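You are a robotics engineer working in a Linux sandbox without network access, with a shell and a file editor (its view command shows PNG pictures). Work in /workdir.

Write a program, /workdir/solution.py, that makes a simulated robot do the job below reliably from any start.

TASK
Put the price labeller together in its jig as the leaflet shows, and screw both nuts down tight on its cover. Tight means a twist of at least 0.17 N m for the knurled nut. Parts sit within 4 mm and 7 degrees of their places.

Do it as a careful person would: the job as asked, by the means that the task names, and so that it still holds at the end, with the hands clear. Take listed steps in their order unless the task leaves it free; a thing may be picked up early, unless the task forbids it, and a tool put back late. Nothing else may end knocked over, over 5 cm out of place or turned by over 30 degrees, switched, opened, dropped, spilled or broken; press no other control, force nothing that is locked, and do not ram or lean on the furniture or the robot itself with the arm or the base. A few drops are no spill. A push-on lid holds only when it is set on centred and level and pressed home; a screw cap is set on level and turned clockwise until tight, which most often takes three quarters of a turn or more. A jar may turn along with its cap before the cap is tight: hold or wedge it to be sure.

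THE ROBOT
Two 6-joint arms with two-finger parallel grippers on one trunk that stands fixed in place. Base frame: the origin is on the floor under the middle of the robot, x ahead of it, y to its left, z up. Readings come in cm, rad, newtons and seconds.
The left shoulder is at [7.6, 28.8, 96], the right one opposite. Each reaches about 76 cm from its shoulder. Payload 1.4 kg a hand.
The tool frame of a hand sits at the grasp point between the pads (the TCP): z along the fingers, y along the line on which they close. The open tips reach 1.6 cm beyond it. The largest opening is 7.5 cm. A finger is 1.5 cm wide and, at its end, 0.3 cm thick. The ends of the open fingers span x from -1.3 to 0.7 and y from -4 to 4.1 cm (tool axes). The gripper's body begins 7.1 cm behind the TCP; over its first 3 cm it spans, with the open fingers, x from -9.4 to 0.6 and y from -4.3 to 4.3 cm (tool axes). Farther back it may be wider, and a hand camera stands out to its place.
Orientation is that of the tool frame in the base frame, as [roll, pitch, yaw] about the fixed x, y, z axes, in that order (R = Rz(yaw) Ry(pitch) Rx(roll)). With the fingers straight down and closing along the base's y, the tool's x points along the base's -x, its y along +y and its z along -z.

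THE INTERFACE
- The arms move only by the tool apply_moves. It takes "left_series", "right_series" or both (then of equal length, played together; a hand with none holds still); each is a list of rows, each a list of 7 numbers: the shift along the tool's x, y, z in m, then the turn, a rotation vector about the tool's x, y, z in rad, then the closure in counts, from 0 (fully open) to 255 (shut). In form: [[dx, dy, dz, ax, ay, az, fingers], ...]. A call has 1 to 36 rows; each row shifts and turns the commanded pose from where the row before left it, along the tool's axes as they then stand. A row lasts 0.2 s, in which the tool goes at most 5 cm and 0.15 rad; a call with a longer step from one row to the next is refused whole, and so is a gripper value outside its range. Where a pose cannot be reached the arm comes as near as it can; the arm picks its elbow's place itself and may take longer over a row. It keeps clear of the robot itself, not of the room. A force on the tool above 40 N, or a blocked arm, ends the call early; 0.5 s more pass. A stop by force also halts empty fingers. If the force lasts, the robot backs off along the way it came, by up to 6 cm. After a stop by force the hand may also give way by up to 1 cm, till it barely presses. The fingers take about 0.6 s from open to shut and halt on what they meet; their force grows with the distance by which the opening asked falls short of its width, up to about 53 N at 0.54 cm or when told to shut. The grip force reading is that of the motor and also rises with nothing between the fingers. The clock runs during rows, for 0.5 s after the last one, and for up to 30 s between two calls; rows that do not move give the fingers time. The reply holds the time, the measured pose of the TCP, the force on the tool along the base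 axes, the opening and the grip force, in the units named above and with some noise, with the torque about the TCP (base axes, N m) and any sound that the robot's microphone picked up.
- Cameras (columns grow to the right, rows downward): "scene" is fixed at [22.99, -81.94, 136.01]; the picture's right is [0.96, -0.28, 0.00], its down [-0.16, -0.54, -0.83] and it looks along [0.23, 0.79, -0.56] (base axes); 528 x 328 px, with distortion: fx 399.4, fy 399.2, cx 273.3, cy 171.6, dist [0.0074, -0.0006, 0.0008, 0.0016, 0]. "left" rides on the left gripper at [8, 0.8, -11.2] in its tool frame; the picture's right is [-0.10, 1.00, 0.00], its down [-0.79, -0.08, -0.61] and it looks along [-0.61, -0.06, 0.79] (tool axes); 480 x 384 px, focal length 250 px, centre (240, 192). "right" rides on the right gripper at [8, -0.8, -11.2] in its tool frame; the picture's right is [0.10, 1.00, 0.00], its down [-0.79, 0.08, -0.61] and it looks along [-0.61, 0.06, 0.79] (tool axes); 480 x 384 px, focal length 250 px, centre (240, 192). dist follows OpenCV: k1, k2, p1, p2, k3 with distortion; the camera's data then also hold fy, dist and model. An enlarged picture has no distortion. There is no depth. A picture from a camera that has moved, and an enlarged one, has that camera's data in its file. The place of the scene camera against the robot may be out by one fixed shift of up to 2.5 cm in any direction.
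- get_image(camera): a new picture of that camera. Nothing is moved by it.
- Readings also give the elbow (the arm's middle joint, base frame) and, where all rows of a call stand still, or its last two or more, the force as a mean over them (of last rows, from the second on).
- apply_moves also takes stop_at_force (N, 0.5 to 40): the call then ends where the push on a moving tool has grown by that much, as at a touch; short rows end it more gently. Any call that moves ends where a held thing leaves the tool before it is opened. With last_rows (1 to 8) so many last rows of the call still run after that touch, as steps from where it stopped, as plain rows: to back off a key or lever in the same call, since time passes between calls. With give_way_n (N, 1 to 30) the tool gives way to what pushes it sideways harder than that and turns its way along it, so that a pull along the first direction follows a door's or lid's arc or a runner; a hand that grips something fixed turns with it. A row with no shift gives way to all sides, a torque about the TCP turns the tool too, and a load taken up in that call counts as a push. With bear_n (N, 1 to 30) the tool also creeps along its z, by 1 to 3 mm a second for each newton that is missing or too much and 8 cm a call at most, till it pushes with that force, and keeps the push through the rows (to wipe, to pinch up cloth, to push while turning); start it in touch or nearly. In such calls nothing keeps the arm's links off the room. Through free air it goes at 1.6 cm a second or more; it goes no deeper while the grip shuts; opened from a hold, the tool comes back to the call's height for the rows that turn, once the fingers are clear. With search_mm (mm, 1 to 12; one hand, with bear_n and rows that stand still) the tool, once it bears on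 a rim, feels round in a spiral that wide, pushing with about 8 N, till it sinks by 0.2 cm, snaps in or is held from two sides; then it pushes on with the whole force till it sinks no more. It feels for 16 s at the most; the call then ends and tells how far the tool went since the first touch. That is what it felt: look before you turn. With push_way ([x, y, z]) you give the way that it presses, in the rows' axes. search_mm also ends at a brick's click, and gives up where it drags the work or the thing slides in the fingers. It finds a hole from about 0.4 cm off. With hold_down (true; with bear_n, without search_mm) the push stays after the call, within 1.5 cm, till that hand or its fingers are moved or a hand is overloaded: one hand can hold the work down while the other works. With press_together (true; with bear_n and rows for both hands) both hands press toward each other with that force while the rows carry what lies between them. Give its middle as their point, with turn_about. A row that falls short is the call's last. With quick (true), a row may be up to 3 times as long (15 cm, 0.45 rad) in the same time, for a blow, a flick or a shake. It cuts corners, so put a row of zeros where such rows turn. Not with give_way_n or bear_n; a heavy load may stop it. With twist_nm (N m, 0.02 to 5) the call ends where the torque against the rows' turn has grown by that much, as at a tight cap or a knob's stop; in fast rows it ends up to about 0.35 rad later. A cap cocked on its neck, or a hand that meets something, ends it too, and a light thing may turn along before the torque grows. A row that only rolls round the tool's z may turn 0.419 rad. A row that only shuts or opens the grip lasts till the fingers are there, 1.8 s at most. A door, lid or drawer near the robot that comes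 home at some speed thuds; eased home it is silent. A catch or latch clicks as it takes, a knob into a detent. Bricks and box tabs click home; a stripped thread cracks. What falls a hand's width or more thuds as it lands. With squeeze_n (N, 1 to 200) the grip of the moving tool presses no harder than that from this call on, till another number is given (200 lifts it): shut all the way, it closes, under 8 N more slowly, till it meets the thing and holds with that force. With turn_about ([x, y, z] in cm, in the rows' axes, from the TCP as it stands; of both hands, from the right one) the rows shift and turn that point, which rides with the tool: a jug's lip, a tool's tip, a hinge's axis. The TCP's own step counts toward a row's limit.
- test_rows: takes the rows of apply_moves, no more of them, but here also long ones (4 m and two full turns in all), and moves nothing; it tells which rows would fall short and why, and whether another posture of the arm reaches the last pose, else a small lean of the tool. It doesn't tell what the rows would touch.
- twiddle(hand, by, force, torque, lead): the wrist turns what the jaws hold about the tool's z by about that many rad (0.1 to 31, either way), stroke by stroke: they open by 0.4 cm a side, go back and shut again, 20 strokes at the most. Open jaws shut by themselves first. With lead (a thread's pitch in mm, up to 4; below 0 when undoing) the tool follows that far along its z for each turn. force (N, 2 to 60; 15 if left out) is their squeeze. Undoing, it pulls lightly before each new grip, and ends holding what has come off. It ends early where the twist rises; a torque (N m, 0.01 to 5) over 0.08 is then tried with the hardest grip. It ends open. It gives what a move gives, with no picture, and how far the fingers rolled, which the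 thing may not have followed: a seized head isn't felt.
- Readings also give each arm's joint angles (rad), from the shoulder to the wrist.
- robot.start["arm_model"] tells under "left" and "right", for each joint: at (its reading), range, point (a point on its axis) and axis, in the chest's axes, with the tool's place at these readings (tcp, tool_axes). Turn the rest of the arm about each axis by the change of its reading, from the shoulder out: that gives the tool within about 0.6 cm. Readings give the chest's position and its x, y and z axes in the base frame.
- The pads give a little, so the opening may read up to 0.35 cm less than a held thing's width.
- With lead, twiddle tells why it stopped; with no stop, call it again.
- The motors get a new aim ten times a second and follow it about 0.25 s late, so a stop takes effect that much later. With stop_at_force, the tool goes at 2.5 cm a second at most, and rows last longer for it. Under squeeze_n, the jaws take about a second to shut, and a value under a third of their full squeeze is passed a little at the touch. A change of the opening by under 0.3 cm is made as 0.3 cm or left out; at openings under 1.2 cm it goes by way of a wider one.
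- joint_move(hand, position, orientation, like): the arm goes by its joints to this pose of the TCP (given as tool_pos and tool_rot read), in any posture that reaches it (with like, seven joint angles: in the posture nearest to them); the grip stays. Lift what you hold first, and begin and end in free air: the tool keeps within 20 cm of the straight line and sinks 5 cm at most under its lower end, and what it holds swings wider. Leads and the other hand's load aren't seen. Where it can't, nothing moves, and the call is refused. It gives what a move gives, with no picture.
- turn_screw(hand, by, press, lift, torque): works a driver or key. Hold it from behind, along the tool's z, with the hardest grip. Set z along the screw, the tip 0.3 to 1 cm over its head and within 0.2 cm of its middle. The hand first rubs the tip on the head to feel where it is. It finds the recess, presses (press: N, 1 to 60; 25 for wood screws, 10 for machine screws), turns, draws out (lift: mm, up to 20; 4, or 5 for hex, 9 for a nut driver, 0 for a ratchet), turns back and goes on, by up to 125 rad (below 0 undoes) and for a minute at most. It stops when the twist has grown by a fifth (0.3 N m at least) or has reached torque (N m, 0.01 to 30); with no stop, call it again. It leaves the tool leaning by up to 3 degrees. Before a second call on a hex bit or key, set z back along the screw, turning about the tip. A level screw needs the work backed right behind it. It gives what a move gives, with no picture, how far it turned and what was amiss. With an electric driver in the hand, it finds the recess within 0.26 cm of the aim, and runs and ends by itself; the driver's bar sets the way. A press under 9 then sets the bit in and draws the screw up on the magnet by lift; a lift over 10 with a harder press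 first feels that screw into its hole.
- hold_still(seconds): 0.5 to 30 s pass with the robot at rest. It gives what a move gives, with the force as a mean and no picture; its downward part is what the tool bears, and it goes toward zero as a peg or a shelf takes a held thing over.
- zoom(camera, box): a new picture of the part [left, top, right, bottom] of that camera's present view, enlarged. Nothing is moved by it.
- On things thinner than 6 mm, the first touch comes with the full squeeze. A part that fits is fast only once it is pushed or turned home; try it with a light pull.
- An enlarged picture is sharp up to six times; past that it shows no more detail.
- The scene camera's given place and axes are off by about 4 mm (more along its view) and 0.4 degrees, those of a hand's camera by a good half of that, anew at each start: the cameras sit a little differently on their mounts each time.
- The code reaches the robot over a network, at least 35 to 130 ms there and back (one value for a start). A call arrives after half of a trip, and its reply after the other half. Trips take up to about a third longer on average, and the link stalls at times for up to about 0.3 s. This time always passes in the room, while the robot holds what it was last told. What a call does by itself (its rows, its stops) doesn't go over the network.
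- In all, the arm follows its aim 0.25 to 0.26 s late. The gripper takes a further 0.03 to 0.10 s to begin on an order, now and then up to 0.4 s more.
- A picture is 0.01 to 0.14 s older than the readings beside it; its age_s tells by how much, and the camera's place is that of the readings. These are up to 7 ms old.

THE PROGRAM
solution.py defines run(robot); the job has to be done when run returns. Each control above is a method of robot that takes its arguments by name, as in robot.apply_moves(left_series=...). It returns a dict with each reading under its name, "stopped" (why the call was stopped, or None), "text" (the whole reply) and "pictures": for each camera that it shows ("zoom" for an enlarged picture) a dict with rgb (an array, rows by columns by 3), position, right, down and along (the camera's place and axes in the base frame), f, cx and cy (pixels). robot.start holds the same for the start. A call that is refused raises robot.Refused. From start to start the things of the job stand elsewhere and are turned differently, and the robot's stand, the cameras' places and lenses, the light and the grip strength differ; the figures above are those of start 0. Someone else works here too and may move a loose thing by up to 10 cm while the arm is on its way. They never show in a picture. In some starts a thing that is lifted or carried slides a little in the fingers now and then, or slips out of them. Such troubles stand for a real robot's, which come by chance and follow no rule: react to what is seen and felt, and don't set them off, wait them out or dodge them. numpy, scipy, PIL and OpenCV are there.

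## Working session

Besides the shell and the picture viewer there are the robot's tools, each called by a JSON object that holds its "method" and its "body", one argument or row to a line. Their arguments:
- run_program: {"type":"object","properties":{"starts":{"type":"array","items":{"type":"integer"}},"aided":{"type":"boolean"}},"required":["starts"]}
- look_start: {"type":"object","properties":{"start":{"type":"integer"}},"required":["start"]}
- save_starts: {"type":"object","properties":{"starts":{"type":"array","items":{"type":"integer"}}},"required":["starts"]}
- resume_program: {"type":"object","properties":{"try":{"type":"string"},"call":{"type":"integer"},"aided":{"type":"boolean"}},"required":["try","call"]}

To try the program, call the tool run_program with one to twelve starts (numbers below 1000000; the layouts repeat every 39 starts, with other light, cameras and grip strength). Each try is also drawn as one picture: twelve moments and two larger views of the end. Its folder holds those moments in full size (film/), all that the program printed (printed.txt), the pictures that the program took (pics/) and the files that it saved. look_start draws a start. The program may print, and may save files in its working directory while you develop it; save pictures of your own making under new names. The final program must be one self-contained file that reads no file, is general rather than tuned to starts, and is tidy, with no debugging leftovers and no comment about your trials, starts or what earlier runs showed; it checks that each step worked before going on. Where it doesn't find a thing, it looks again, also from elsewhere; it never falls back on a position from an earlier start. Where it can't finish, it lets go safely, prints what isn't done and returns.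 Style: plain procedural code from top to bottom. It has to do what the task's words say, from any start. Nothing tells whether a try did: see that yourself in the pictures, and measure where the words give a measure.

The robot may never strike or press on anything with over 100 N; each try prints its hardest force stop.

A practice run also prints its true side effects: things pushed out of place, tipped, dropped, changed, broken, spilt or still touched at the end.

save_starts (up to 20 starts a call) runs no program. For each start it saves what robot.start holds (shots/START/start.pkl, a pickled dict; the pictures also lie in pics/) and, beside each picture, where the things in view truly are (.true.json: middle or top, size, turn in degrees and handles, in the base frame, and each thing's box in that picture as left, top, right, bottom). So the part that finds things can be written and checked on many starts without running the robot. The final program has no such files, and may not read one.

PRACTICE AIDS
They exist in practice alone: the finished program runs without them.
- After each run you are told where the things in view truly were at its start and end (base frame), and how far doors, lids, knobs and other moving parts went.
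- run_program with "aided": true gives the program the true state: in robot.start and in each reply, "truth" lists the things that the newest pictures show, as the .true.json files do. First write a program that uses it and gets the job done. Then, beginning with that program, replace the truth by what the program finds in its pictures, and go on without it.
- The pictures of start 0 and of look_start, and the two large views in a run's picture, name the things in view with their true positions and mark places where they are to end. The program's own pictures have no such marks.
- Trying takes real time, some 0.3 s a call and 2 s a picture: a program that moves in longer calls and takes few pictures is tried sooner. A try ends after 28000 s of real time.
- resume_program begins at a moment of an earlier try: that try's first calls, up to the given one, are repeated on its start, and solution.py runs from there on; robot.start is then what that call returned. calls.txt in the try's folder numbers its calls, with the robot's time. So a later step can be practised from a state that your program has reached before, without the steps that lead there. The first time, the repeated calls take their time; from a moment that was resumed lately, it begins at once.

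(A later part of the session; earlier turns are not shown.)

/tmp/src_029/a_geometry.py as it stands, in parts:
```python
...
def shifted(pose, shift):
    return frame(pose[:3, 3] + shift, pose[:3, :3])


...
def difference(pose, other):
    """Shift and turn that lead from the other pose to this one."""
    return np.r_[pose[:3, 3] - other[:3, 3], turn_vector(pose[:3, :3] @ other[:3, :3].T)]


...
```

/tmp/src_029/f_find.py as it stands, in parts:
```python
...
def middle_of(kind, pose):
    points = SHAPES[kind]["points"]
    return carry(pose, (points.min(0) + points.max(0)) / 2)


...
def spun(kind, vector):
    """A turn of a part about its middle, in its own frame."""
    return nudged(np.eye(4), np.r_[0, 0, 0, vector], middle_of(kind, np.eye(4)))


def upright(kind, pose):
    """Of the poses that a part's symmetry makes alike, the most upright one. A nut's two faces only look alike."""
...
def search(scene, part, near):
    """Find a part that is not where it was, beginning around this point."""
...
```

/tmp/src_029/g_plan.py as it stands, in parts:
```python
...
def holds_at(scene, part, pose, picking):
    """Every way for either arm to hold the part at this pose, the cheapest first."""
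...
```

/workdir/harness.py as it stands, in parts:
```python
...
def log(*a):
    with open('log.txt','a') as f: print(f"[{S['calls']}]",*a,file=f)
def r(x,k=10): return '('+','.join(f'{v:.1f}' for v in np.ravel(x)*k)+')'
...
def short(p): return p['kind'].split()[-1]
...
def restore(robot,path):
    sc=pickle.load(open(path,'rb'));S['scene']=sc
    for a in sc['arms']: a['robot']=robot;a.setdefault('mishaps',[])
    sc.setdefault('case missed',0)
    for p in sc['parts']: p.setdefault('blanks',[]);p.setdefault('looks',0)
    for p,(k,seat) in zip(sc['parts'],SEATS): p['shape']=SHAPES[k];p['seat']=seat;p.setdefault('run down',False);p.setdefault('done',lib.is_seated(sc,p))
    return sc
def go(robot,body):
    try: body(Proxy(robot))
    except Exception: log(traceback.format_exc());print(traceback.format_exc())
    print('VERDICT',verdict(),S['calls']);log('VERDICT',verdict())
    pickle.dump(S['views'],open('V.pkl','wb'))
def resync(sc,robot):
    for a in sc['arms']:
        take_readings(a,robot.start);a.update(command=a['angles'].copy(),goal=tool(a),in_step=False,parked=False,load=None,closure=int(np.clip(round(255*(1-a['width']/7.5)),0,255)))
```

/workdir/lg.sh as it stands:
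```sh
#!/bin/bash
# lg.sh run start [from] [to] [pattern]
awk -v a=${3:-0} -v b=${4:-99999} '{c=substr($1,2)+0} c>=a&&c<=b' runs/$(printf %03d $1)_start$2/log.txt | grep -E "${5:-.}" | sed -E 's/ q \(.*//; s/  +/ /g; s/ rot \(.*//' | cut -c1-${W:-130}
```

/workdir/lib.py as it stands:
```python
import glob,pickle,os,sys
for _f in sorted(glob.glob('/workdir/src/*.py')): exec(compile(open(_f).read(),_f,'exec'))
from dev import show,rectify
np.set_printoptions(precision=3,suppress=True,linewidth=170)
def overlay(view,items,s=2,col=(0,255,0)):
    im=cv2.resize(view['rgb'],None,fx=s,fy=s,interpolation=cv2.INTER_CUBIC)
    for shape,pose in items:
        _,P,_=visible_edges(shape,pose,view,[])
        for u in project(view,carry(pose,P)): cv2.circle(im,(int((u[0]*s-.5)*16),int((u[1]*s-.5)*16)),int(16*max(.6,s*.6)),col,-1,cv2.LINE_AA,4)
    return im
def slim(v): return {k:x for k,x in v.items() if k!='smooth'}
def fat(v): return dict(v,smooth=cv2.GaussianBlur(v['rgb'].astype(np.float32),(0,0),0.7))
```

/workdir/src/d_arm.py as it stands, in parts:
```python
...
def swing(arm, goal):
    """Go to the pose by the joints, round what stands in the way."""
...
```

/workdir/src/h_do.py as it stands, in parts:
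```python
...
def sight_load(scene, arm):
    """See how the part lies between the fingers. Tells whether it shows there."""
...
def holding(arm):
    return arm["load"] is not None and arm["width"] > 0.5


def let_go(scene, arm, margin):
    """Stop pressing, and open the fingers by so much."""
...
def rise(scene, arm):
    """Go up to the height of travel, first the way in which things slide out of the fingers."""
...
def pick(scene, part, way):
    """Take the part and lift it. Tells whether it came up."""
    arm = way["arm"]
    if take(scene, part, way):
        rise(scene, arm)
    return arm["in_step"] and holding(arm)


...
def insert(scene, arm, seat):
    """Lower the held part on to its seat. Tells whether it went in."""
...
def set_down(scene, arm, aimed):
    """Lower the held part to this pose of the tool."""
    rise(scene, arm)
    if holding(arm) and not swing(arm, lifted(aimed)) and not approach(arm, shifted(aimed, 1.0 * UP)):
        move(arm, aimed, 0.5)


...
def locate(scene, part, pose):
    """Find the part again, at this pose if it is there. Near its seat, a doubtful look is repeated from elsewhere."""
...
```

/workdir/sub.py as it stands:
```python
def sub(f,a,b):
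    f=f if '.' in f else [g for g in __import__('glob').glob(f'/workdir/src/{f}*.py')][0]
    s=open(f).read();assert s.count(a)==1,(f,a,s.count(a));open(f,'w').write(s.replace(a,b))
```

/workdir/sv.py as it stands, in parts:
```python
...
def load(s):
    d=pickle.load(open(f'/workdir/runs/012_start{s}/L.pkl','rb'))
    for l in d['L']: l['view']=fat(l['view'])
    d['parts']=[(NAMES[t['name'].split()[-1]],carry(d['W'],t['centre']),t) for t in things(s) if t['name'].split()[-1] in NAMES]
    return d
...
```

```bash
cd /workdir && python3 - <<'EOF'
import pickle,numpy as np
V=pickle.load(open('/workdir/runs/030_start0/V.pkl','rb'))
last=None
for v in V:
    t=[(x['centre'],x['yaw'],x['tilt']) for x in v['truth'] or [] if 'nut' in x['name'] and abs(x['centre'][0]-34.8)+abs(x['centre'][1]+4)>.5]
    if t and (last is None or np.abs(np.array(t[0][0])-last[0][0]).max()>1 or abs(t[0][2]-last[0][2])>20): print(v['call'],t);last=t
EOF
./lg.sh 30 0 50 72; ./lg.sh 30 0 165 180
```

```text
21 [([67.3, -15.0, 82.0], -153.0, 180)]
24 [([57.3, -19.1, 80.6], -151.0, 180)]
42 [([57.6, -19.3, 79.0], -151.0, 180)]
61 [([57.7, -19.4, 82.4], -151.0, 179)]
70 [([36.3, -6.4, 74.6], 80.0, 0)]
83 [([36.2, -6.3, 81.7], 81.0, 0)]
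92 [([41.9, 17.2, 75.9], -14.0, 90)]
103 [([41.9, 17.3, 82.2], -14.0, 90)]
112 [([35.9, 5.5, 74.6], 160.0, 180)]
124 [([36.0, 5.6, 82.1], 160.0, 180)]
127 [([57.4, -19.1, 80.8], 118.0, 180)]
152 [([57.5, -19.2, 79.7], 118.0, 180)]
176 [([57.4, -19.4, 81.9], 115.0, 179)]
183 [([53.4, -13.8, 76.5], 86.0, 90)]
[50] jig 0.95 n295 (0.9,0.4,0.1) mrad(-3.4,2.5,3.5)
[50] identify nut 0.99 (1.6,-10.3,4.9) y-102 T1
[50] PLAN nut right cost 5.7 pitch 61 open 3.6 via (-20.0,0.0,1.8) y78 T92
[53] approach (-1.3,-0.5,0.4)
[54] sight nut 1.00 (-0.6,-1.5,0.0) deg(0.2,1.2,-0.1)
[55] approach (-0.5,-0.6,-0.7)
[56] approach (0.1,0.1,-0.1)
[58] move z7.0 (-2.5,1.2,-3.7) F (2.6,0.5,-0.2) w2.31
[59] jig 0.72 n339 (0.3,-0.3,0.7) mrad(1.6,-1.1,0.1)
[60] move z9.3 (0.9,-2.2,0.6) F (-2.1,0.4,-0.4) w2.31
[60] pick nut True w 2.31/2.36
[61] sight nut 0.99 (-1.3,-0.0,0.0) deg(0.1,0.1,-0.2)
[63] approach (-0.3,-2.3,-1.9)
[64] move z2.9 (0.4,-1.8,-2.4) F (-2.2,-2.0,0.6) w2.31
[65] relax (1.0,1.6,2.2) F (4.2,4.4,-1.9)
[67] move z9.3 (0.2,0.8,2.9) F (-0.2,-0.1,-0.8) w3.00
[72] identify nut 0.98 (-19.8,2.5,0.9) y-64 T180
[72] PLAN nut left cost 5.8 pitch 49 open 3.6 via (-14.0,26.0,2.6) y-104 T90
[165] jig 0.83 n743 (-0.3,-1.1,-0.7) mrad(0.2,-0.2,0.4)
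[165] identify nut 0.99 (1.6,-10.2,4.9) y-114 T1
[165] PLAN nut right cost 5.7 pitch 61 open 3.6 via (-20.0,0.0,2.3) y-14 T91
[168] approach (-1.2,-1.1,0.4)
[169] sight nut 1.00 (-0.7,-1.6,0.2) deg(0.2,1.1,-0.1)
[170] approach (1.2,0.2,1.0)
[171] approach (0.4,-0.9,-0.1)
[173] move z7.1 (-0.6,0.1,-2.2) F (0.5,-0.5,-1.0) w2.22
[174] jig 0.73 n314 (1.9,-1.8,0.9) mrad(1.4,-2.4,-1.1)
[175] move z9.3 (-0.4,-0.4,-2.8) F (1.8,0.3,0.3) w2.22
[175] pick nut True w 2.22/2.36
[176] sight nut 1.00 (0.1,0.1,0.1) deg(-0.0,0.7,0.0)
[177] DRIFT squeeze lever [ 52.5 -13.8 76.7 -90. ] [ 52.1 -13.8 76.7 -93. ] 0
[177] STOPPED apply_moves stopped in row 7 (right hand): the held thing left the tool; the commanded pose is now the measured one
[178] relax (0.1,-0.1,0.1) F (-0.8,-0.1,-0.3)
```

```bash
cd /workdir && cat > /tmp/sl.py <<'EOF'
import glob,re,sys
for d in sorted(glob.glob('runs/02[7-9]_start*')+glob.glob('runs/03*_start*')):
    out=[];n=None
    for l in open(d+'/log.txt'):
        if ' pick ' in l: n=0 if 'True' in l else None
        elif 'relax' in l or 'PLAN' in l: n=None
        elif n is not None and ' sight ' in l:
            m=re.search(r'\[(\d+)\] +sight (\w+) ([\d.]+) \((.*?)\) deg\((.*?)\)',l)
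            if m:
                s=[float(x) for x in m[4].split(',')];a=[float(x) for x in m[5].split(',')]
                if (n>0 and (max(map(abs,s))>1.5 or max(map(abs,a))>3)) or (n==0 and max(map(abs,s))>4): out.append(f"{m[1]} {m[2]}#{n} {s} {a}")
            n+=1
    print(d[5:],'; '.join(out))
EOF
python3 /tmp/sl.py | cut -c1-420
```

```text
027_start0 319 spring#1 [1.2, 0.1, 2.8] [-0.0, -1.1, -0.1]
027_start10 
027_start11 
027_start12 
027_start13 
027_start3 313 roll#1 [2.3, -0.0, 0.6] [0.1, -1.8, -0.1]
027_start6 
027_start9 328 spring#0 [-4.2, 0.1, -1.0] [0.0, 1.0, 0.0]; 331 spring#1 [0.5, -0.1, -1.9] [0.0, -1.3, 0.0]
028_start10 171 head#1 [2.0, 0.0, 2.2] [-0.1, 5.0, -0.1]; 291 lever#2 [1.3, -0.1, -1.6] [-0.0, -0.1, 0.3]
028_start11 
028_start12 
028_start13 309 spring#0 [-5.8, 0.2, -3.5] [-0.2, -4.4, -0.5]
028_start16 
028_start18 
028_start5 271 lever#3 [-1.0, -0.7, -2.1] [0.2, 0.5, -0.6]; 294 lever#1 [0.5, -0.4, -1.6] [0.0, -0.0, -0.1]
028_start9 
029_start0 
029_start11 
029_start14 
029_start15 306 spring#1 [-0.4, -0.3, 1.1] [0.1, -3.3, 0.5]
029_start16 
029_start17 
029_start19 
029_start7 
030_start0 
```

```bash
cd /workdir && cat > /tmp/p2.py <<'EOF'
import sys; sys.path.insert(0,'/workdir')
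from sub import sub
sub('f_find','''    if kind == "nut" and best[1][:3, 2] @ rough[:3, 2] < 0:
        best = best[0], upright(kind, best[1] @ spun(kind, (np.pi, 0, 0)))
    return best
''','''    # A nut's faces look alike: it counts as lying as it did, or the right way up if it has fallen over since.
    if kind == "nut" and best[1][:3, 2] @ (rough[:3, 2] if abs(best[1][:3, 2] @ rough[:3, 2]) > 0.5 else UP) < 0:
        best = best[0], upright(kind, best[1] @ spun(kind, (np.pi, 0, 0)))
    return best
''')
EOF
python3 /tmp/p2.py; grep SNAP runs/029_start0/log.txt | head -3; cat > solution.py <<'EOF'
import sys; sys.path.insert(0,'/workdir')
from harness import *
def body(robot):
    sc=restore(robot,'/workdir/runs/029_start0/scene_0.pkl');resync(sc,robot)
    S['cap']=800
    P=sc['parts'];nut=min(P[7:],key=lambda p:p['pose'][0,3])
    for rnd in range(7):
        for part,pitch,sq in((P[2],35,20),(nut,35,20),(nut,0,20),(nut,35,200),(P[6],28,45)):
            HANDLING[part['kind']]['squeeze']=sq
            if not part['found'] and not lib.search(sc,part,middle_of(part['kind'],part['pose'])): continue
            holds=holds_at(sc,part,part['pose'],True)
            if not holds: continue
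            way=min(holds,key=lambda h:h['cost']+5*abs(np.arcsin(-h['grasp']['pose'][2,0]*np.sign(part['pose'][2,2]))-np.radians(pitch)));arm=way['arm']
            ok=lib.pick(sc,part,way);took=ok or arm['load'] is not None
            if ok:
                lib.sight_load(sc,arm);h=arm['held'].copy();here=arm['goal']
                lib.swing(arm,shifted(here,np.array([3,12*arm['side']*(1 if part is not P[6] else -.8),1.])))
                if holding(arm): lib.swing(arm,here)
                if holding(arm): lib.sight_load(sc,arm)
                ok=holding(arm)
            msg=f"{rnd} {short(part)} p{pitch} sq{sq} t{S['t']:.0f} "+('ok '+r(difference(arm['held'],h)[:3]) if ok else 'SLIP' if took else 'notake')
            log('EXP',msg);print(msg)
            if holding(arm): lib.set_down(sc,arm,arm['haven'])
            if arm['load'] is not None: lib.let_go(sc,arm,.6)
            lib.rise(sc,arm)
            if not ok: lib.locate(sc,part,part['pose'])
def run(robot): go(robot,body)
EOF
```

```text
[167] SNAP 0
[201] SNAP 1
[232] SNAP 2
```

{"method": "resume_program", "body": {
  "try": "029_start0",
  "call": 167,
  "aided": true
}}

```text
start 0: the program ran to its end; ended at 1637 s after 695 calls; force stops 0; side effects: none; picture: runs/031_start0/film.png
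truly, at the start (base frame, cm): label roll middle [69.9, 25.2, 75.6], turned -19.0 degrees; feed wheel middle [35.4, 15.9, 75.0], turned -136.0 degrees; ink roller middle [35.4, 27.7, 75.0], turned 15.0 degrees; print head middle [55.0, 25.5, 75.9], turned -90.0 degrees; return spring middle [36.5, 4.5, 74.6], turned 179.0 degrees; squeeze lever middle [41.7, -6.2, 75.0], turned -68.0 degrees; labeller cover middle [53.5, -38.6, 76.1], turned 1.0 degrees; knurled nut middle [34.8, -4.0, 74.6], turned -125.0 degrees; knurled nut middle [66.2, -11.7, 74.6], turned -49.0 degrees; labeller case middle [56.2, -8.9, 77.3], turned -90.0 degrees; labeller jig middle [56.0, -9.0, 75.2], turned -90.0 degrees; labeller parts board middle [53.5, 21.0, 75.2], turned -90.0 degrees
truly, at the end (base frame, cm): label roll middle [69.9, 25.2, 75.6], turned -19.0 degrees; feed wheel middle [35.8, 17.2, 75.0], turned -131.0 degrees; ink roller middle [35.4, 27.7, 75.0], turned 15.0 degrees; print head middle [55.0, 25.5, 75.9], turned -90.0 degrees; return spring middle [36.5, 4.5, 74.6], turned 179.0 degrees; squeeze lever middle [36.3, -12.7, 75.0], turned -77.0 degrees; labeller cover middle [56.9, -28.9, 76.1], turned 8.0 degrees; knurled nut middle [36.2, -1.9, 74.6], turned -110.0 degrees; knurled nut middle [66.2, -11.7, 74.6], turned -49.0 degrees; cover board middle [53.4, -35.3, 74.8], turned -89.0 degrees; labeller jig middle [56.0, -9.0, 75.2], turned -90.0 degrees; labeller case middle [56.2, -8.9, 77.3], turned -90.0 degrees; cistern block box middle [66.0, -58.5, 78.1], turned -86.0 degrees; labeller leaflet middle [83.0, -4.0, 87.3], turned -82.0 degrees; cistern block box middle [75.0, -58.0, 78.1], turned -96.0 degrees; bleach ticket middle [58.6, 52.2, 77.1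], turned -90.0 degrees
truly, parts that move: yellow display tray left inner wall turns from 90 (shut) to 0 (open) degrees: 0 at the start, 0 to 0 on the way, 0 at the end; yellow display tray left outer wall turns from 90 (shut) to 0 (open) degrees: 0 at the start, 0 to 0 on the way, 0 at the end; yellow display tray left back ear turns from 90 (shut) to 0 (open) degrees: 0 at the start, 0 to 0 on the way, 0 at the end; yellow display tray left wall top turns from 90 (shut) to 0 (open) degrees: 0 at the start, 0 to 0 on the way, 0 at the end
0 wheel p35 sq20 t332 ok (-0.1,0.0,0.1)
0 nut p35 sq20 t366 ok (-0.2,0.0,0.3)
0 nut p0 sq20 t406 ok (0.0,-0.0,-0.1)
0 nut p35 sq200 t438 ok (-0.2,-0.0,0.3)
0 cover p28 sq45 t475 ok (-0.0,-0.0,0.0)
1 wheel p35 sq20 t509 ok (-0.1,0.1,0.2)
1 nut p35 sq20 t549 ok (-0.3,-0.0,0.4)
1 nut p0 sq20 t587 ok (-0.1,-0.0,0.1)
1 nut p35 sq200 t618 ok (-0.6,-0.0,0.9)
1 cover p28 sq45 t651 SLIP
2 wheel p35 sq20 t706 ok (-0.2,0.0,0.3)
2 nut p35 sq20 t748 ok (-0.4,0.0,0.7)
2 nut p0 sq20 t786 ok (-0.4,0.0,0.5)
2 nut p35 sq200 t817 ok (-0.2,0.0,0.3)
2 cover p28 sq45 t846 SLIP
3 wheel p35 sq20 t900 ok (-0.1,0.0,0.1)
3 nut p35 sq20 t943 ok (-0.2,-0.0,0.3)
3 nut p0 sq20 t984 ok (-0.1,-0.0,0.1)
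3 nut p35 sq200 t1014 ok (-0.4,-0.0,0.6)
3 cover p28 sq45 t1050 ok (-0.0,0.0,0.0)
4 wheel p35 sq20 t1084 ok (-0.0,0.0,0.1)
4 nut p35 sq20 t1124 ok (-0.1,-0.0,0.2)
4 nut p0 sq20 t1164 ok (-0.0,0.0,-0.1)
4 nut p35 sq200 t1202 ok (-0.2,0.0,0.3)
4 cover p28 sq45 t1235 SLIP
5 wheel p35 sq20 t1291 ok (-0.3,0.1,0.4)
5 nut p35 sq20 t1333 ok (-0.3,-0.0,0.5)
5 nut p0 sq20 t1374 ok (-0.3,0.0,0.3)
5 nut p35 sq200 t1408 ok (-0.2,0.0,0.5)
5 cover p28 sq45 t1436 SLIP
6 wheel p35 sq20 t1488 ok (-1.1,-0.1,1.6)
6 nut p35 sq20 t1526 ok (-0.1,0.0,0.2)
6 nut p0 sq20 t1563 ok (-0.1,0.0,0.2)
6 nut p35 sq200 t1595 ok (-0.1,0.0,0.2)
6 cover p28 sq45 t1626 ok (-0.0,0.0,0.0)
VERDICT head 268!! roller 328!! wheel 274!! lever 163!! spring 285!! roll 347!! cover 201!! nut 132!! nut 132!! 695
```

```bash
cd /workdir && awk '/EXP . nut p35 sq200/{p=1;next} p{print} /EXP . cover/{p=0}' runs/031_start0/log.txt | grep -v "approach\|jig \|relax" | sed -E 's/  +/ /g; s/STOPPED apply_moves //' | cut -c1-110
```

```text
[73] move z2.2 (-0.1,0.8,-0.5) F (-0.3,0.8,1.9) w2.22
[76] move z9.3 (1.7,-0.0,-0.6) F (0.3,-0.3,0.0) w2.94
[81] sight cover 0.95 (0.5,1.4,0.0) deg(-0.0,0.1,0.2)
[86] move z9.3 (-3.2,0.9,-5.2) F (0.1,0.4,-2.0) w4.83
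[86] pick cover True w 4.83/5.00
[87] sight cover 0.98 (-0.9,0.1,-0.5) deg(-0.2,-0.2,0.2)
[90] sight cover 0.96 (-0.0,0.0,0.0) deg(0.0,0.0,-0.0)
[90] EXP 0 cover p28 sq45 t475 ok (-0.0,-0.0,0.0)
[168] move z2.3 (0.5,0.3,0.3) F (-0.1,0.3,0.5) w2.16
[171] move z9.3 (2.3,0.2,1.1) F (0.8,-0.2,1.7) w2.88
[176] sight cover 0.96 (-0.3,2.2,-1.9) deg(-0.2,0.2,0.4)
[180] move z9.3 (-3.9,0.0,-3.6) F (-4.6,0.3,-1.3) w4.83
[180] pick cover True w 4.83/5.00
[181] sight cover 0.99 (-1.2,0.1,-0.3) deg(-0.1,-0.3,0.2)
[182] stopped in row 7 (right hand): the held thing left the tool; the commanded pose is now the measured one
[182] EXP 1 cover p28 sq45 t651 SLIP
[272] move z2.1 (-2.0,-0.2,-0.6) F (1.1,1.5,0.0) w2.28
[275] move z9.3 (0.7,2.1,2.3) F (0.4,-0.2,-1.4) w2.97
[279] sight cover 0.97 (1.2,1.2,-0.2) deg(-0.0,0.1,0.2)
[283] move z9.3 (-1.9,0.2,-4.1) F (-0.4,-0.1,-1.9) w4.83
[283] pick cover True w 4.83/5.00
[284] sight cover 0.96 (-1.2,0.1,-0.9) deg(0.0,-0.1,0.1)
[285] stopped in row 4 (right hand): the held thing left the tool; the commanded pose is now the measured one
[285] EXP 2 cover p28 sq45 t846 SLIP
[375] move z2.2 (-0.2,1.3,-1.5) F (-0.2,0.3,1.1) w2.22
[378] move z9.3 (0.9,0.4,-0.7) F (-0.4,0.3,-0.9) w2.91
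[383] sight cover 0.97 (0.7,0.7,-0.2) deg(-0.1,0.0,0.0)
[387] move z9.3 (-2.8,0.3,-3.5) F (-0.7,-1.0,-1.1) w4.83
[387] pick cover True w 4.83/5.00
[388] sight cover 0.95 (0.0,0.1,-0.0) deg(0.0,-0.0,0.2)
[391] sight cover 0.94 (-0.0,0.0,0.0) deg(-0.0,0.0,-0.0)
[391] EXP 3 cover p28 sq45 t1050 ok (-0.0,0.0,0.0)
[471] move z2.2 (0.4,0.8,-0.1) F (-0.4,1.2,0.4) w2.19
[474] move z9.3 (2.0,1.1,-0.2) F (-1.0,0.4,-0.8) w2.91
[479] sight cover 0.96 (-0.3,2.1,-3.3) deg(0.0,-0.3,0.3)
[483] stopped in row 8 (right hand): the held thing left the tool; the commanded pose is now the measured one
[483] move z9.3 (1.5,1.1,3.0) F (-0.2,0.5,0.0) w0.00
[483] pick cover False w 0.00/5.00
[483] EXP 4 cover p28 sq45 t1235 SLIP
[575] move z2.2 (-0.5,0.3,-0.2) F (-0.4,-1.3,2.8) w2.25
[578] move z9.3 (2.0,3.0,2.1) F (0.2,-0.2,0.0) w2.97
[582] sight cover 0.96 (1.0,-0.6,-0.1) deg(-0.0,0.0,-0.0)
[586] stopped in row 6 (right hand): the held thing left the tool; the commanded pose is now the measured one
[586] move z9.3 (0.6,1.0,-3.4) F (-0.2,0.5,-0.8) w0.00
[586] pick cover False w 0.00/5.00
[586] EXP 5 cover p28 sq45 t1436 SLIP
[674] move z2.1 (-1.1,-0.4,-0.6) F (-0.5,-0.8,1.7) w2.22
[677] move z9.3 (0.1,1.6,0.8) F (0.2,-0.4,-1.0) w2.91
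[681] sight cover 0.97 (0.4,1.2,-0.3) deg(-0.1,0.1,0.1)
[685] move z9.3 (-3.2,-0.6,-4.7) F (0.1,0.6,-2.2) w4.83
[685] pick cover True w 4.83/5.00
[686] sight cover 0.97 (-0.8,0.1,-0.8) deg(0.2,-0.1,0.0)
[689] sight cover 0.96 (-0.0,0.0,0.0) deg(-0.0,0.0,-0.0)
[689] EXP 6 cover p28 sq45 t1626 ok (-0.0,0.0,0.0)
```

```bash
cd /workdir && grep -h "pick cover" -B3 -A2 runs/02[89]_start*/log.txt | grep -v approach | sed -E 's/  +/ /g; s/STOPPED apply_moves //' | grep -v "^--" | cut -c1-90 | grep -v "move z" ; grep -h "PLAN cover" runs/02[89]_start*/log.txt | cut -c1-60
```

```text
[440] pick cover True w 4.89/5.00
[441] sight cover 0.84 (-0.6,-0.0,-0.6) deg(0.0,-0.1,0.1)
[394] pick cover True w 4.86/5.00
[395] sight cover 0.95 (0.5,0.1,-0.1) deg(0.3,-0.1,-0.5)
[414] pick cover True w 4.83/5.00
[415] sight cover 0.87 (0.4,0.1,-0.1) deg(-0.0,-0.2,0.1)
[414] stopped in row 8 (right hand): the held thing left the tool; the commanded pose is n
[414] pick cover False w 3.11/5.00
[436] pick cover True w 4.85/5.00
[437] sight cover 0.83 (-1.3,-0.0,-0.1) deg(-0.1,-0.0,-0.3)
[423] pick cover True w 4.88/5.00
[424] sight cover 0.88 (0.4,-0.0,-0.5) deg(0.2,-0.1,-0.0)
[459] pick cover True w 4.83/5.00
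[460] sight cover 0.80 (-2.5,0.2,-0.6) deg(-0.0,-0.2,-0.1)
[403] pick cover True w 4.90/5.00
[404] sight cover 0.80 (-0.6,-0.0,-0.1) deg(0.2,-0.0,-0.0)
[432] pick cover True w 4.83/5.00
[433] sight cover 0.80 (-0.9,0.2,-1.4) deg(-0.0,-0.1,0.2)
[434] stopped in row 6 (right hand): the held thing left the tool; the commanded pose is n
[522] pick cover True w 4.83/5.00
[523] sight cover 0.78 (-0.8,0.1,-1.5) deg(0.2,0.0,0.1)
[415] pick cover True w 4.90/5.00
[416] sight cover 0.89 (0.3,0.1,-1.0) deg(-0.0,-0.1,0.2)
[407] pick cover True w 4.90/5.00
[408] sight cover 0.80 (-0.2,0.2,-0.8) deg(-0.1,0.1,-0.1)
[407] pick cover True w 4.83/5.00
[408] sight cover 0.80 (0.3,-0.1,-0.5) deg(-0.0,0.1,0.2)
[428] pick cover True w 4.90/5.00
[429] sight cover 0.88 (0.6,0.2,-1.5) deg(-0.3,-0.1,0.1)
[437] pick cover True w 4.91/5.00
[438] sight cover 0.93 (-0.6,0.1,-0.4) deg(0.3,0.1,-0.1)
[433] pick cover True w 4.80/5.00
[434] sight cover 0.88 (1.2,0.0,-1.9) deg(-0.0,0.4,0.1)
[422] pick cover True w 4.90/5.00
[423] sight cover 0.80 (0.0,-0.1,-0.3) deg(-0.3,0.1,-0.0)
[431] PLAN cover right cost 1.4 pitch 28 open 6.2 seat q (-0
[384] PLAN cover right cost 1.7 pitch 7 open 6.2 via (-20.0,
[406] PLAN cover left cost 1.5 pitch 28 open 6.2 seat q (-0.
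[406] PLAN cover right cost 1.6 pitch 35 open 6.2 seat q (-0
[426] PLAN cover right cost 1.7 pitch 35 open 6.2 seat q (-0
[414] PLAN cover right cost 1.5 pitch 28 open 6.2 seat q (0.
[451] PLAN cover right cost 1.8 pitch 28 open 6.2 seat q (-0
[394] PLAN cover right cost 1.7 pitch 35 open 6.2 seat q (-0
[424] PLAN cover right cost 1.6 pitch 28 open 6.2 seat q (-0
[514] PLAN cover right cost 1.4 pitch 28 open 6.2 seat q (-0
[407] PLAN cover right cost 1.4 pitch 21 open 6.2 seat q (-0
[399] PLAN cover right cost 1.6 pitch 28 open 6.2 seat q (-0
[397] PLAN cover right cost 2.0 pitch 42 open 6.2 seat q (-0
[420] PLAN cover right cost 1.3 pitch 18 open 6.2 seat q (-0
[427] PLAN cover right cost 1.1 pitch 7 open 6.2 seat q (-0.
[425] PLAN cover right cost 1.3 pitch 21 open 6.2 seat q (0.
[414] PLAN cover right cost 2.1 pitch 42 open 6.2 seat q (-0
```

```bash
cd /workdir && cat > solution.py <<'EOF'
import sys; sys.path.insert(0,'/workdir')
from harness import *
def body(robot):
    sc=restore(robot,'/workdir/runs/029_start0/scene_0.pkl');resync(sc,robot)
    S['cap']=1000
    P=sc['parts'];nut=max(P[7:],key=lambda p:p['pose'][0,3])
    for rnd in range(7):
        for part,pitch,sq in ((P[6],28,200),(P[6],-7,45),(P[6],28,15),(nut,42,20),(nut,42,200),(P[5],35,15)):
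            HANDLING[part['kind']]['squeeze']=sq
            if not part['found'] and not lib.search(sc,part,middle_of(part['kind'],part['pose'])): continue
            holds=holds_at(sc,part,part['pose'],True)
            if not holds: continue
            pit=lambda h:np.arcsin(-(h['pose']@h['grasp']['pose'])[2,0])
            way=min(holds,key=lambda h:h['cost']+8*abs(pit(h)-np.radians(pitch)));arm=way['arm']
            ok=lib.pick(sc,part,way);took=ok or arm['load'] is not None;w=arm['width']
            if ok:
                lib.sight_load(sc,arm);h=arm['held'].copy();here=arm['goal']
                lib.swing(arm,shifted(here,np.array([0,-8. if part is nut or here[1,3]>-32 and part is P[6] else 8.,0])))
                if holding(arm): lib.swing(arm,here)
                if holding(arm): lib.sight_load(sc,arm)
                ok=holding(arm)
            msg=f"{rnd} {short(part)} p{np.degrees(pit(way)):.0f} sq{sq} w{w:.2f} "+('ok '+r(difference(arm['held'],h)[:3]) if ok else 'SLIP' if took else 'notake')
            log('EXP',msg);print(msg)
            if holding(arm): lib.set_down(sc,arm,arm['haven'])
            if arm['load'] is not None: lib.let_go(sc,arm,.6)
            lib.rise(sc,arm)
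            if not ok: lib.locate(sc,part,part['pose'])
def run(robot): go(robot,body)
EOF
```

```text
(no output)
```

{"method": "resume_program", "body": {
  "try": "029_start0",
  "call": 167,
  "aided": true
}}

```text
start 0: the program ran to its end; ended at 1722 s after 804 calls; force stops 0; side effects: none; picture: runs/032_start0/film.png
truly, at the start (base frame, cm): label roll middle [69.9, 25.2, 75.6], turned -19.0 degrees; feed wheel middle [35.4, 15.9, 75.0], turned -136.0 degrees; ink roller middle [35.4, 27.7, 75.0], turned 15.0 degrees; print head middle [55.0, 25.5, 75.9], turned -90.0 degrees; return spring middle [36.5, 4.5, 74.6], turned 179.0 degrees; squeeze lever middle [41.7, -6.2, 75.0], turned -68.0 degrees; labeller cover middle [53.5, -38.6, 76.1], turned 1.0 degrees; knurled nut middle [34.8, -4.0, 74.6], turned -125.0 degrees; knurled nut middle [66.2, -11.7, 74.6], turned -49.0 degrees; labeller case middle [56.2, -8.9, 77.3], turned -90.0 degrees; labeller jig middle [56.0, -9.0, 75.2], turned -90.0 degrees; labeller parts board middle [53.5, 21.0, 75.2], turned -90.0 degrees
truly, at the end (base frame, cm): label roll middle [70.6, 26.4, 75.6], turned -17.0 degrees; feed wheel middle [35.4, 15.9, 75.0], turned -136.0 degrees; print head middle [55.0, 25.5, 75.9], turned -90.0 degrees; return spring middle [36.5, 4.5, 74.6], turned 179.0 degrees; squeeze lever middle [41.7, -6.2, 75.0], turned -68.0 degrees; labeller cover middle [52.8, -36.2, 76.1], turned 5.0 degrees; knurled nut middle [34.8, -4.0, 74.6], turned -125.0 degrees; knurled nut middle [66.9, -19.3, 74.6], turned -40.0 degrees; small toilet cleaner bottle middle [71.6, 45.1, 82.9], turned 78.0 degrees; labeller parts board middle [53.5, 21.0, 75.2],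 turned -90.0 degrees; small bathroom cleaner bottle middle [79.4, 45.2, 82.9], turned -84.0 degrees; small floor cleaner bottle middle [71.6, 54.0, 82.9], turned -100.0 degrees; small floor cleaner bottle middle [79.4, 54.0, 82.9], turned -78.0 degrees; delivery tray middle [75.5, 54.0, 75.1], turned -90.0 degrees; labeller leaflet middle [83.0, -4.0, 87.3], turned -82.0 degrees; ticket board middle [61.0, 57.0, 75.0], turned -90.0 degrees
truly, parts that move: yellow display tray left front ear turns from 90 (shut) to 0 (open) degrees: 0 at the start, 0 to 0 on the way, 0 at the end; yellow display tray left inner wall turns from 90 (shut) to 0 (open) degrees: 0 at the start, 0 to 0 on the way, 0 at the end; yellow display tray left wall top turns from 90 (shut) to 0 (open) degrees: 0 at the start, 0 to 0 on the way, 0 at the end
0 cover p28 sq200 w4.83 ok (-0.0,-0.0,0.1)
0 cover p-7 sq45 w4.83 ok (-0.0,0.0,0.0)
0 cover p28 sq15 w4.86 ok (-0.0,0.0,0.0)
0 nut p42 sq20 w2.25 ok (-0.0,0.0,0.0)
0 nut p41 sq200 w2.19 ok (-0.2,0.0,0.3)
0 roll p41 sq15 w5.43 ok (-0.0,-0.0,-0.0)
1 cover p28 sq200 w4.83 ok (-0.0,0.0,0.0)
1 cover p-7 sq45 w4.86 ok (0.0,0.0,-0.1)
1 cover p28 sq15 w4.86 ok (-0.0,-0.0,0.0)
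1 nut p41 sq20 w3.57 notake
1 nut p42 sq200 w2.28 ok (-0.2,0.0,0.3)
1 roll p40 sq15 w5.37 ok (-0.0,-0.0,0.1)
2 cover p28 sq200 w4.83 ok (0.0,-0.0,0.1)
2 cover p-7 sq45 w4.83 ok (0.0,0.0,-0.0)
2 cover p28 sq15 w4.86 ok (3.1,0.6,6.1)
2 nut p41 sq20 w2.31 ok (-0.3,0.0,0.5)
2 nut p42 sq200 w2.28 ok (-0.2,0.0,0.3)
2 roll p40 sq15 w5.37 ok (-0.1,0.0,0.1)
3 cover p28 sq200 w4.89 ok (0.0,0.0,-0.0)
3 cover p-7 sq45 w4.89 ok (0.0,0.0,-0.1)
3 cover p28 sq15 w4.92 ok (-0.0,0.0,0.0)
3 nut p42 sq20 w0.00 SLIP
3 nut p42 sq200 w2.25 ok (0.0,-0.0,-0.0)
3 roll p40 sq15 w5.37 ok (-0.1,0.0,0.1)
4 cover p28 sq200 w4.89 ok (0.0,-0.0,-0.0)
4 cover p-7 sq45 w4.89 ok (-0.0,0.0,-0.1)
4 cover p28 sq15 w4.92 ok (0.1,0.1,-0.2)
4 nut p42 sq20 w2.31 ok (-0.2,0.0,0.3)
4 nut p41 sq200 w2.28 ok (-0.2,0.0,0.3)
4 roll p37 sq15 w5.37 ok (-0.0,0.0,0.0)
5 cover p27 sq200 w4.89 ok (0.1,0.0,-0.1)
5 cover p-7 sq45 w4.86 ok (-0.0,0.0,0.0)
5 cover p28 sq15 w4.86 ok (-0.0,0.0,0.0)
5 nut p41 sq20 w2.31 ok (-0.1,0.0,0.2)
5 nut p41 sq200 w2.25 ok (-0.2,0.0,0.3)
5 roll p40 sq15 w5.37 ok (-0.1,0.1,0.1)
6 cover p27 sq200 w0.00 SLIP
6 cover p-7 sq45 w4.89 ok (0.0,0.0,0.0)
6 cover p28 sq15 w4.92 ok (0.0,0.0,-0.1)
6 nut p41 sq20 w2.31 ok (-0.3,0.0,0.5)
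6 nut p41 sq200 w2.25 ok (-0.1,0.0,0.2)
6 roll p41 sq15 w5.40 ok (-0.0,-0.0,0.0)
VERDICT head 268!! roller ? wheel 266!! lever 132!! spring 285!! roll 361!! cover 276!! nut 132!! nut 132!! 804
```

```bash
cd /workdir; ./lg.sh 29 0 432 516 'identify|SEARCH|STOP|PLAN'; python3 - <<'EOF'
import pickle,numpy as np
V=pickle.load(open('/workdir/runs/029_start0/V.pkl','rb'))
last=None
for v in V:
    t=[(x['centre'],x['yaw'],x['tilt']) for x in v['truth'] or [] if x['name']=='labeller cover']
    if t and 400<v['call']<530 and (last is None or np.abs(np.array(t[0][0])-last[0][0]).max()>1 or abs(t[0][2]-last[0][2])>20): print(v['call'],t);last=t
EOF
```

```text
[434] STOPPED apply_moves stopped in row 6 (right hand): the held thing left the tool; the commanded pose is now the measured one
[442] identify cover 0.16 (-5.3,-21.7,8.4) y161 T4
[462] identify cover 0.57 (-0.1,-0.1,3.6) y-2 T4
[480] identify cover 0.62 (0.0,0.4,3.6) y-0 T3
[514] identify cover 0.91 (-3.8,-24.9,2.1) y78 T1
[514] SEARCH cover True
[514] PLAN cover right cost 1.4 pitch 28 open 6.2 seat
401 [([53.5, -38.6, 76.1], 1.0, 0)]
433 [([53.4, -38.6, 81.3], 1.0, 0)]
440 [([52.3, -33.9, 76.1], -12.0, 0)]
523 [([52.3, -33.9, 81.3], -13.0, 0)]
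526 [([55.9, -9.1, 81.1], -90.0, 1)]
```

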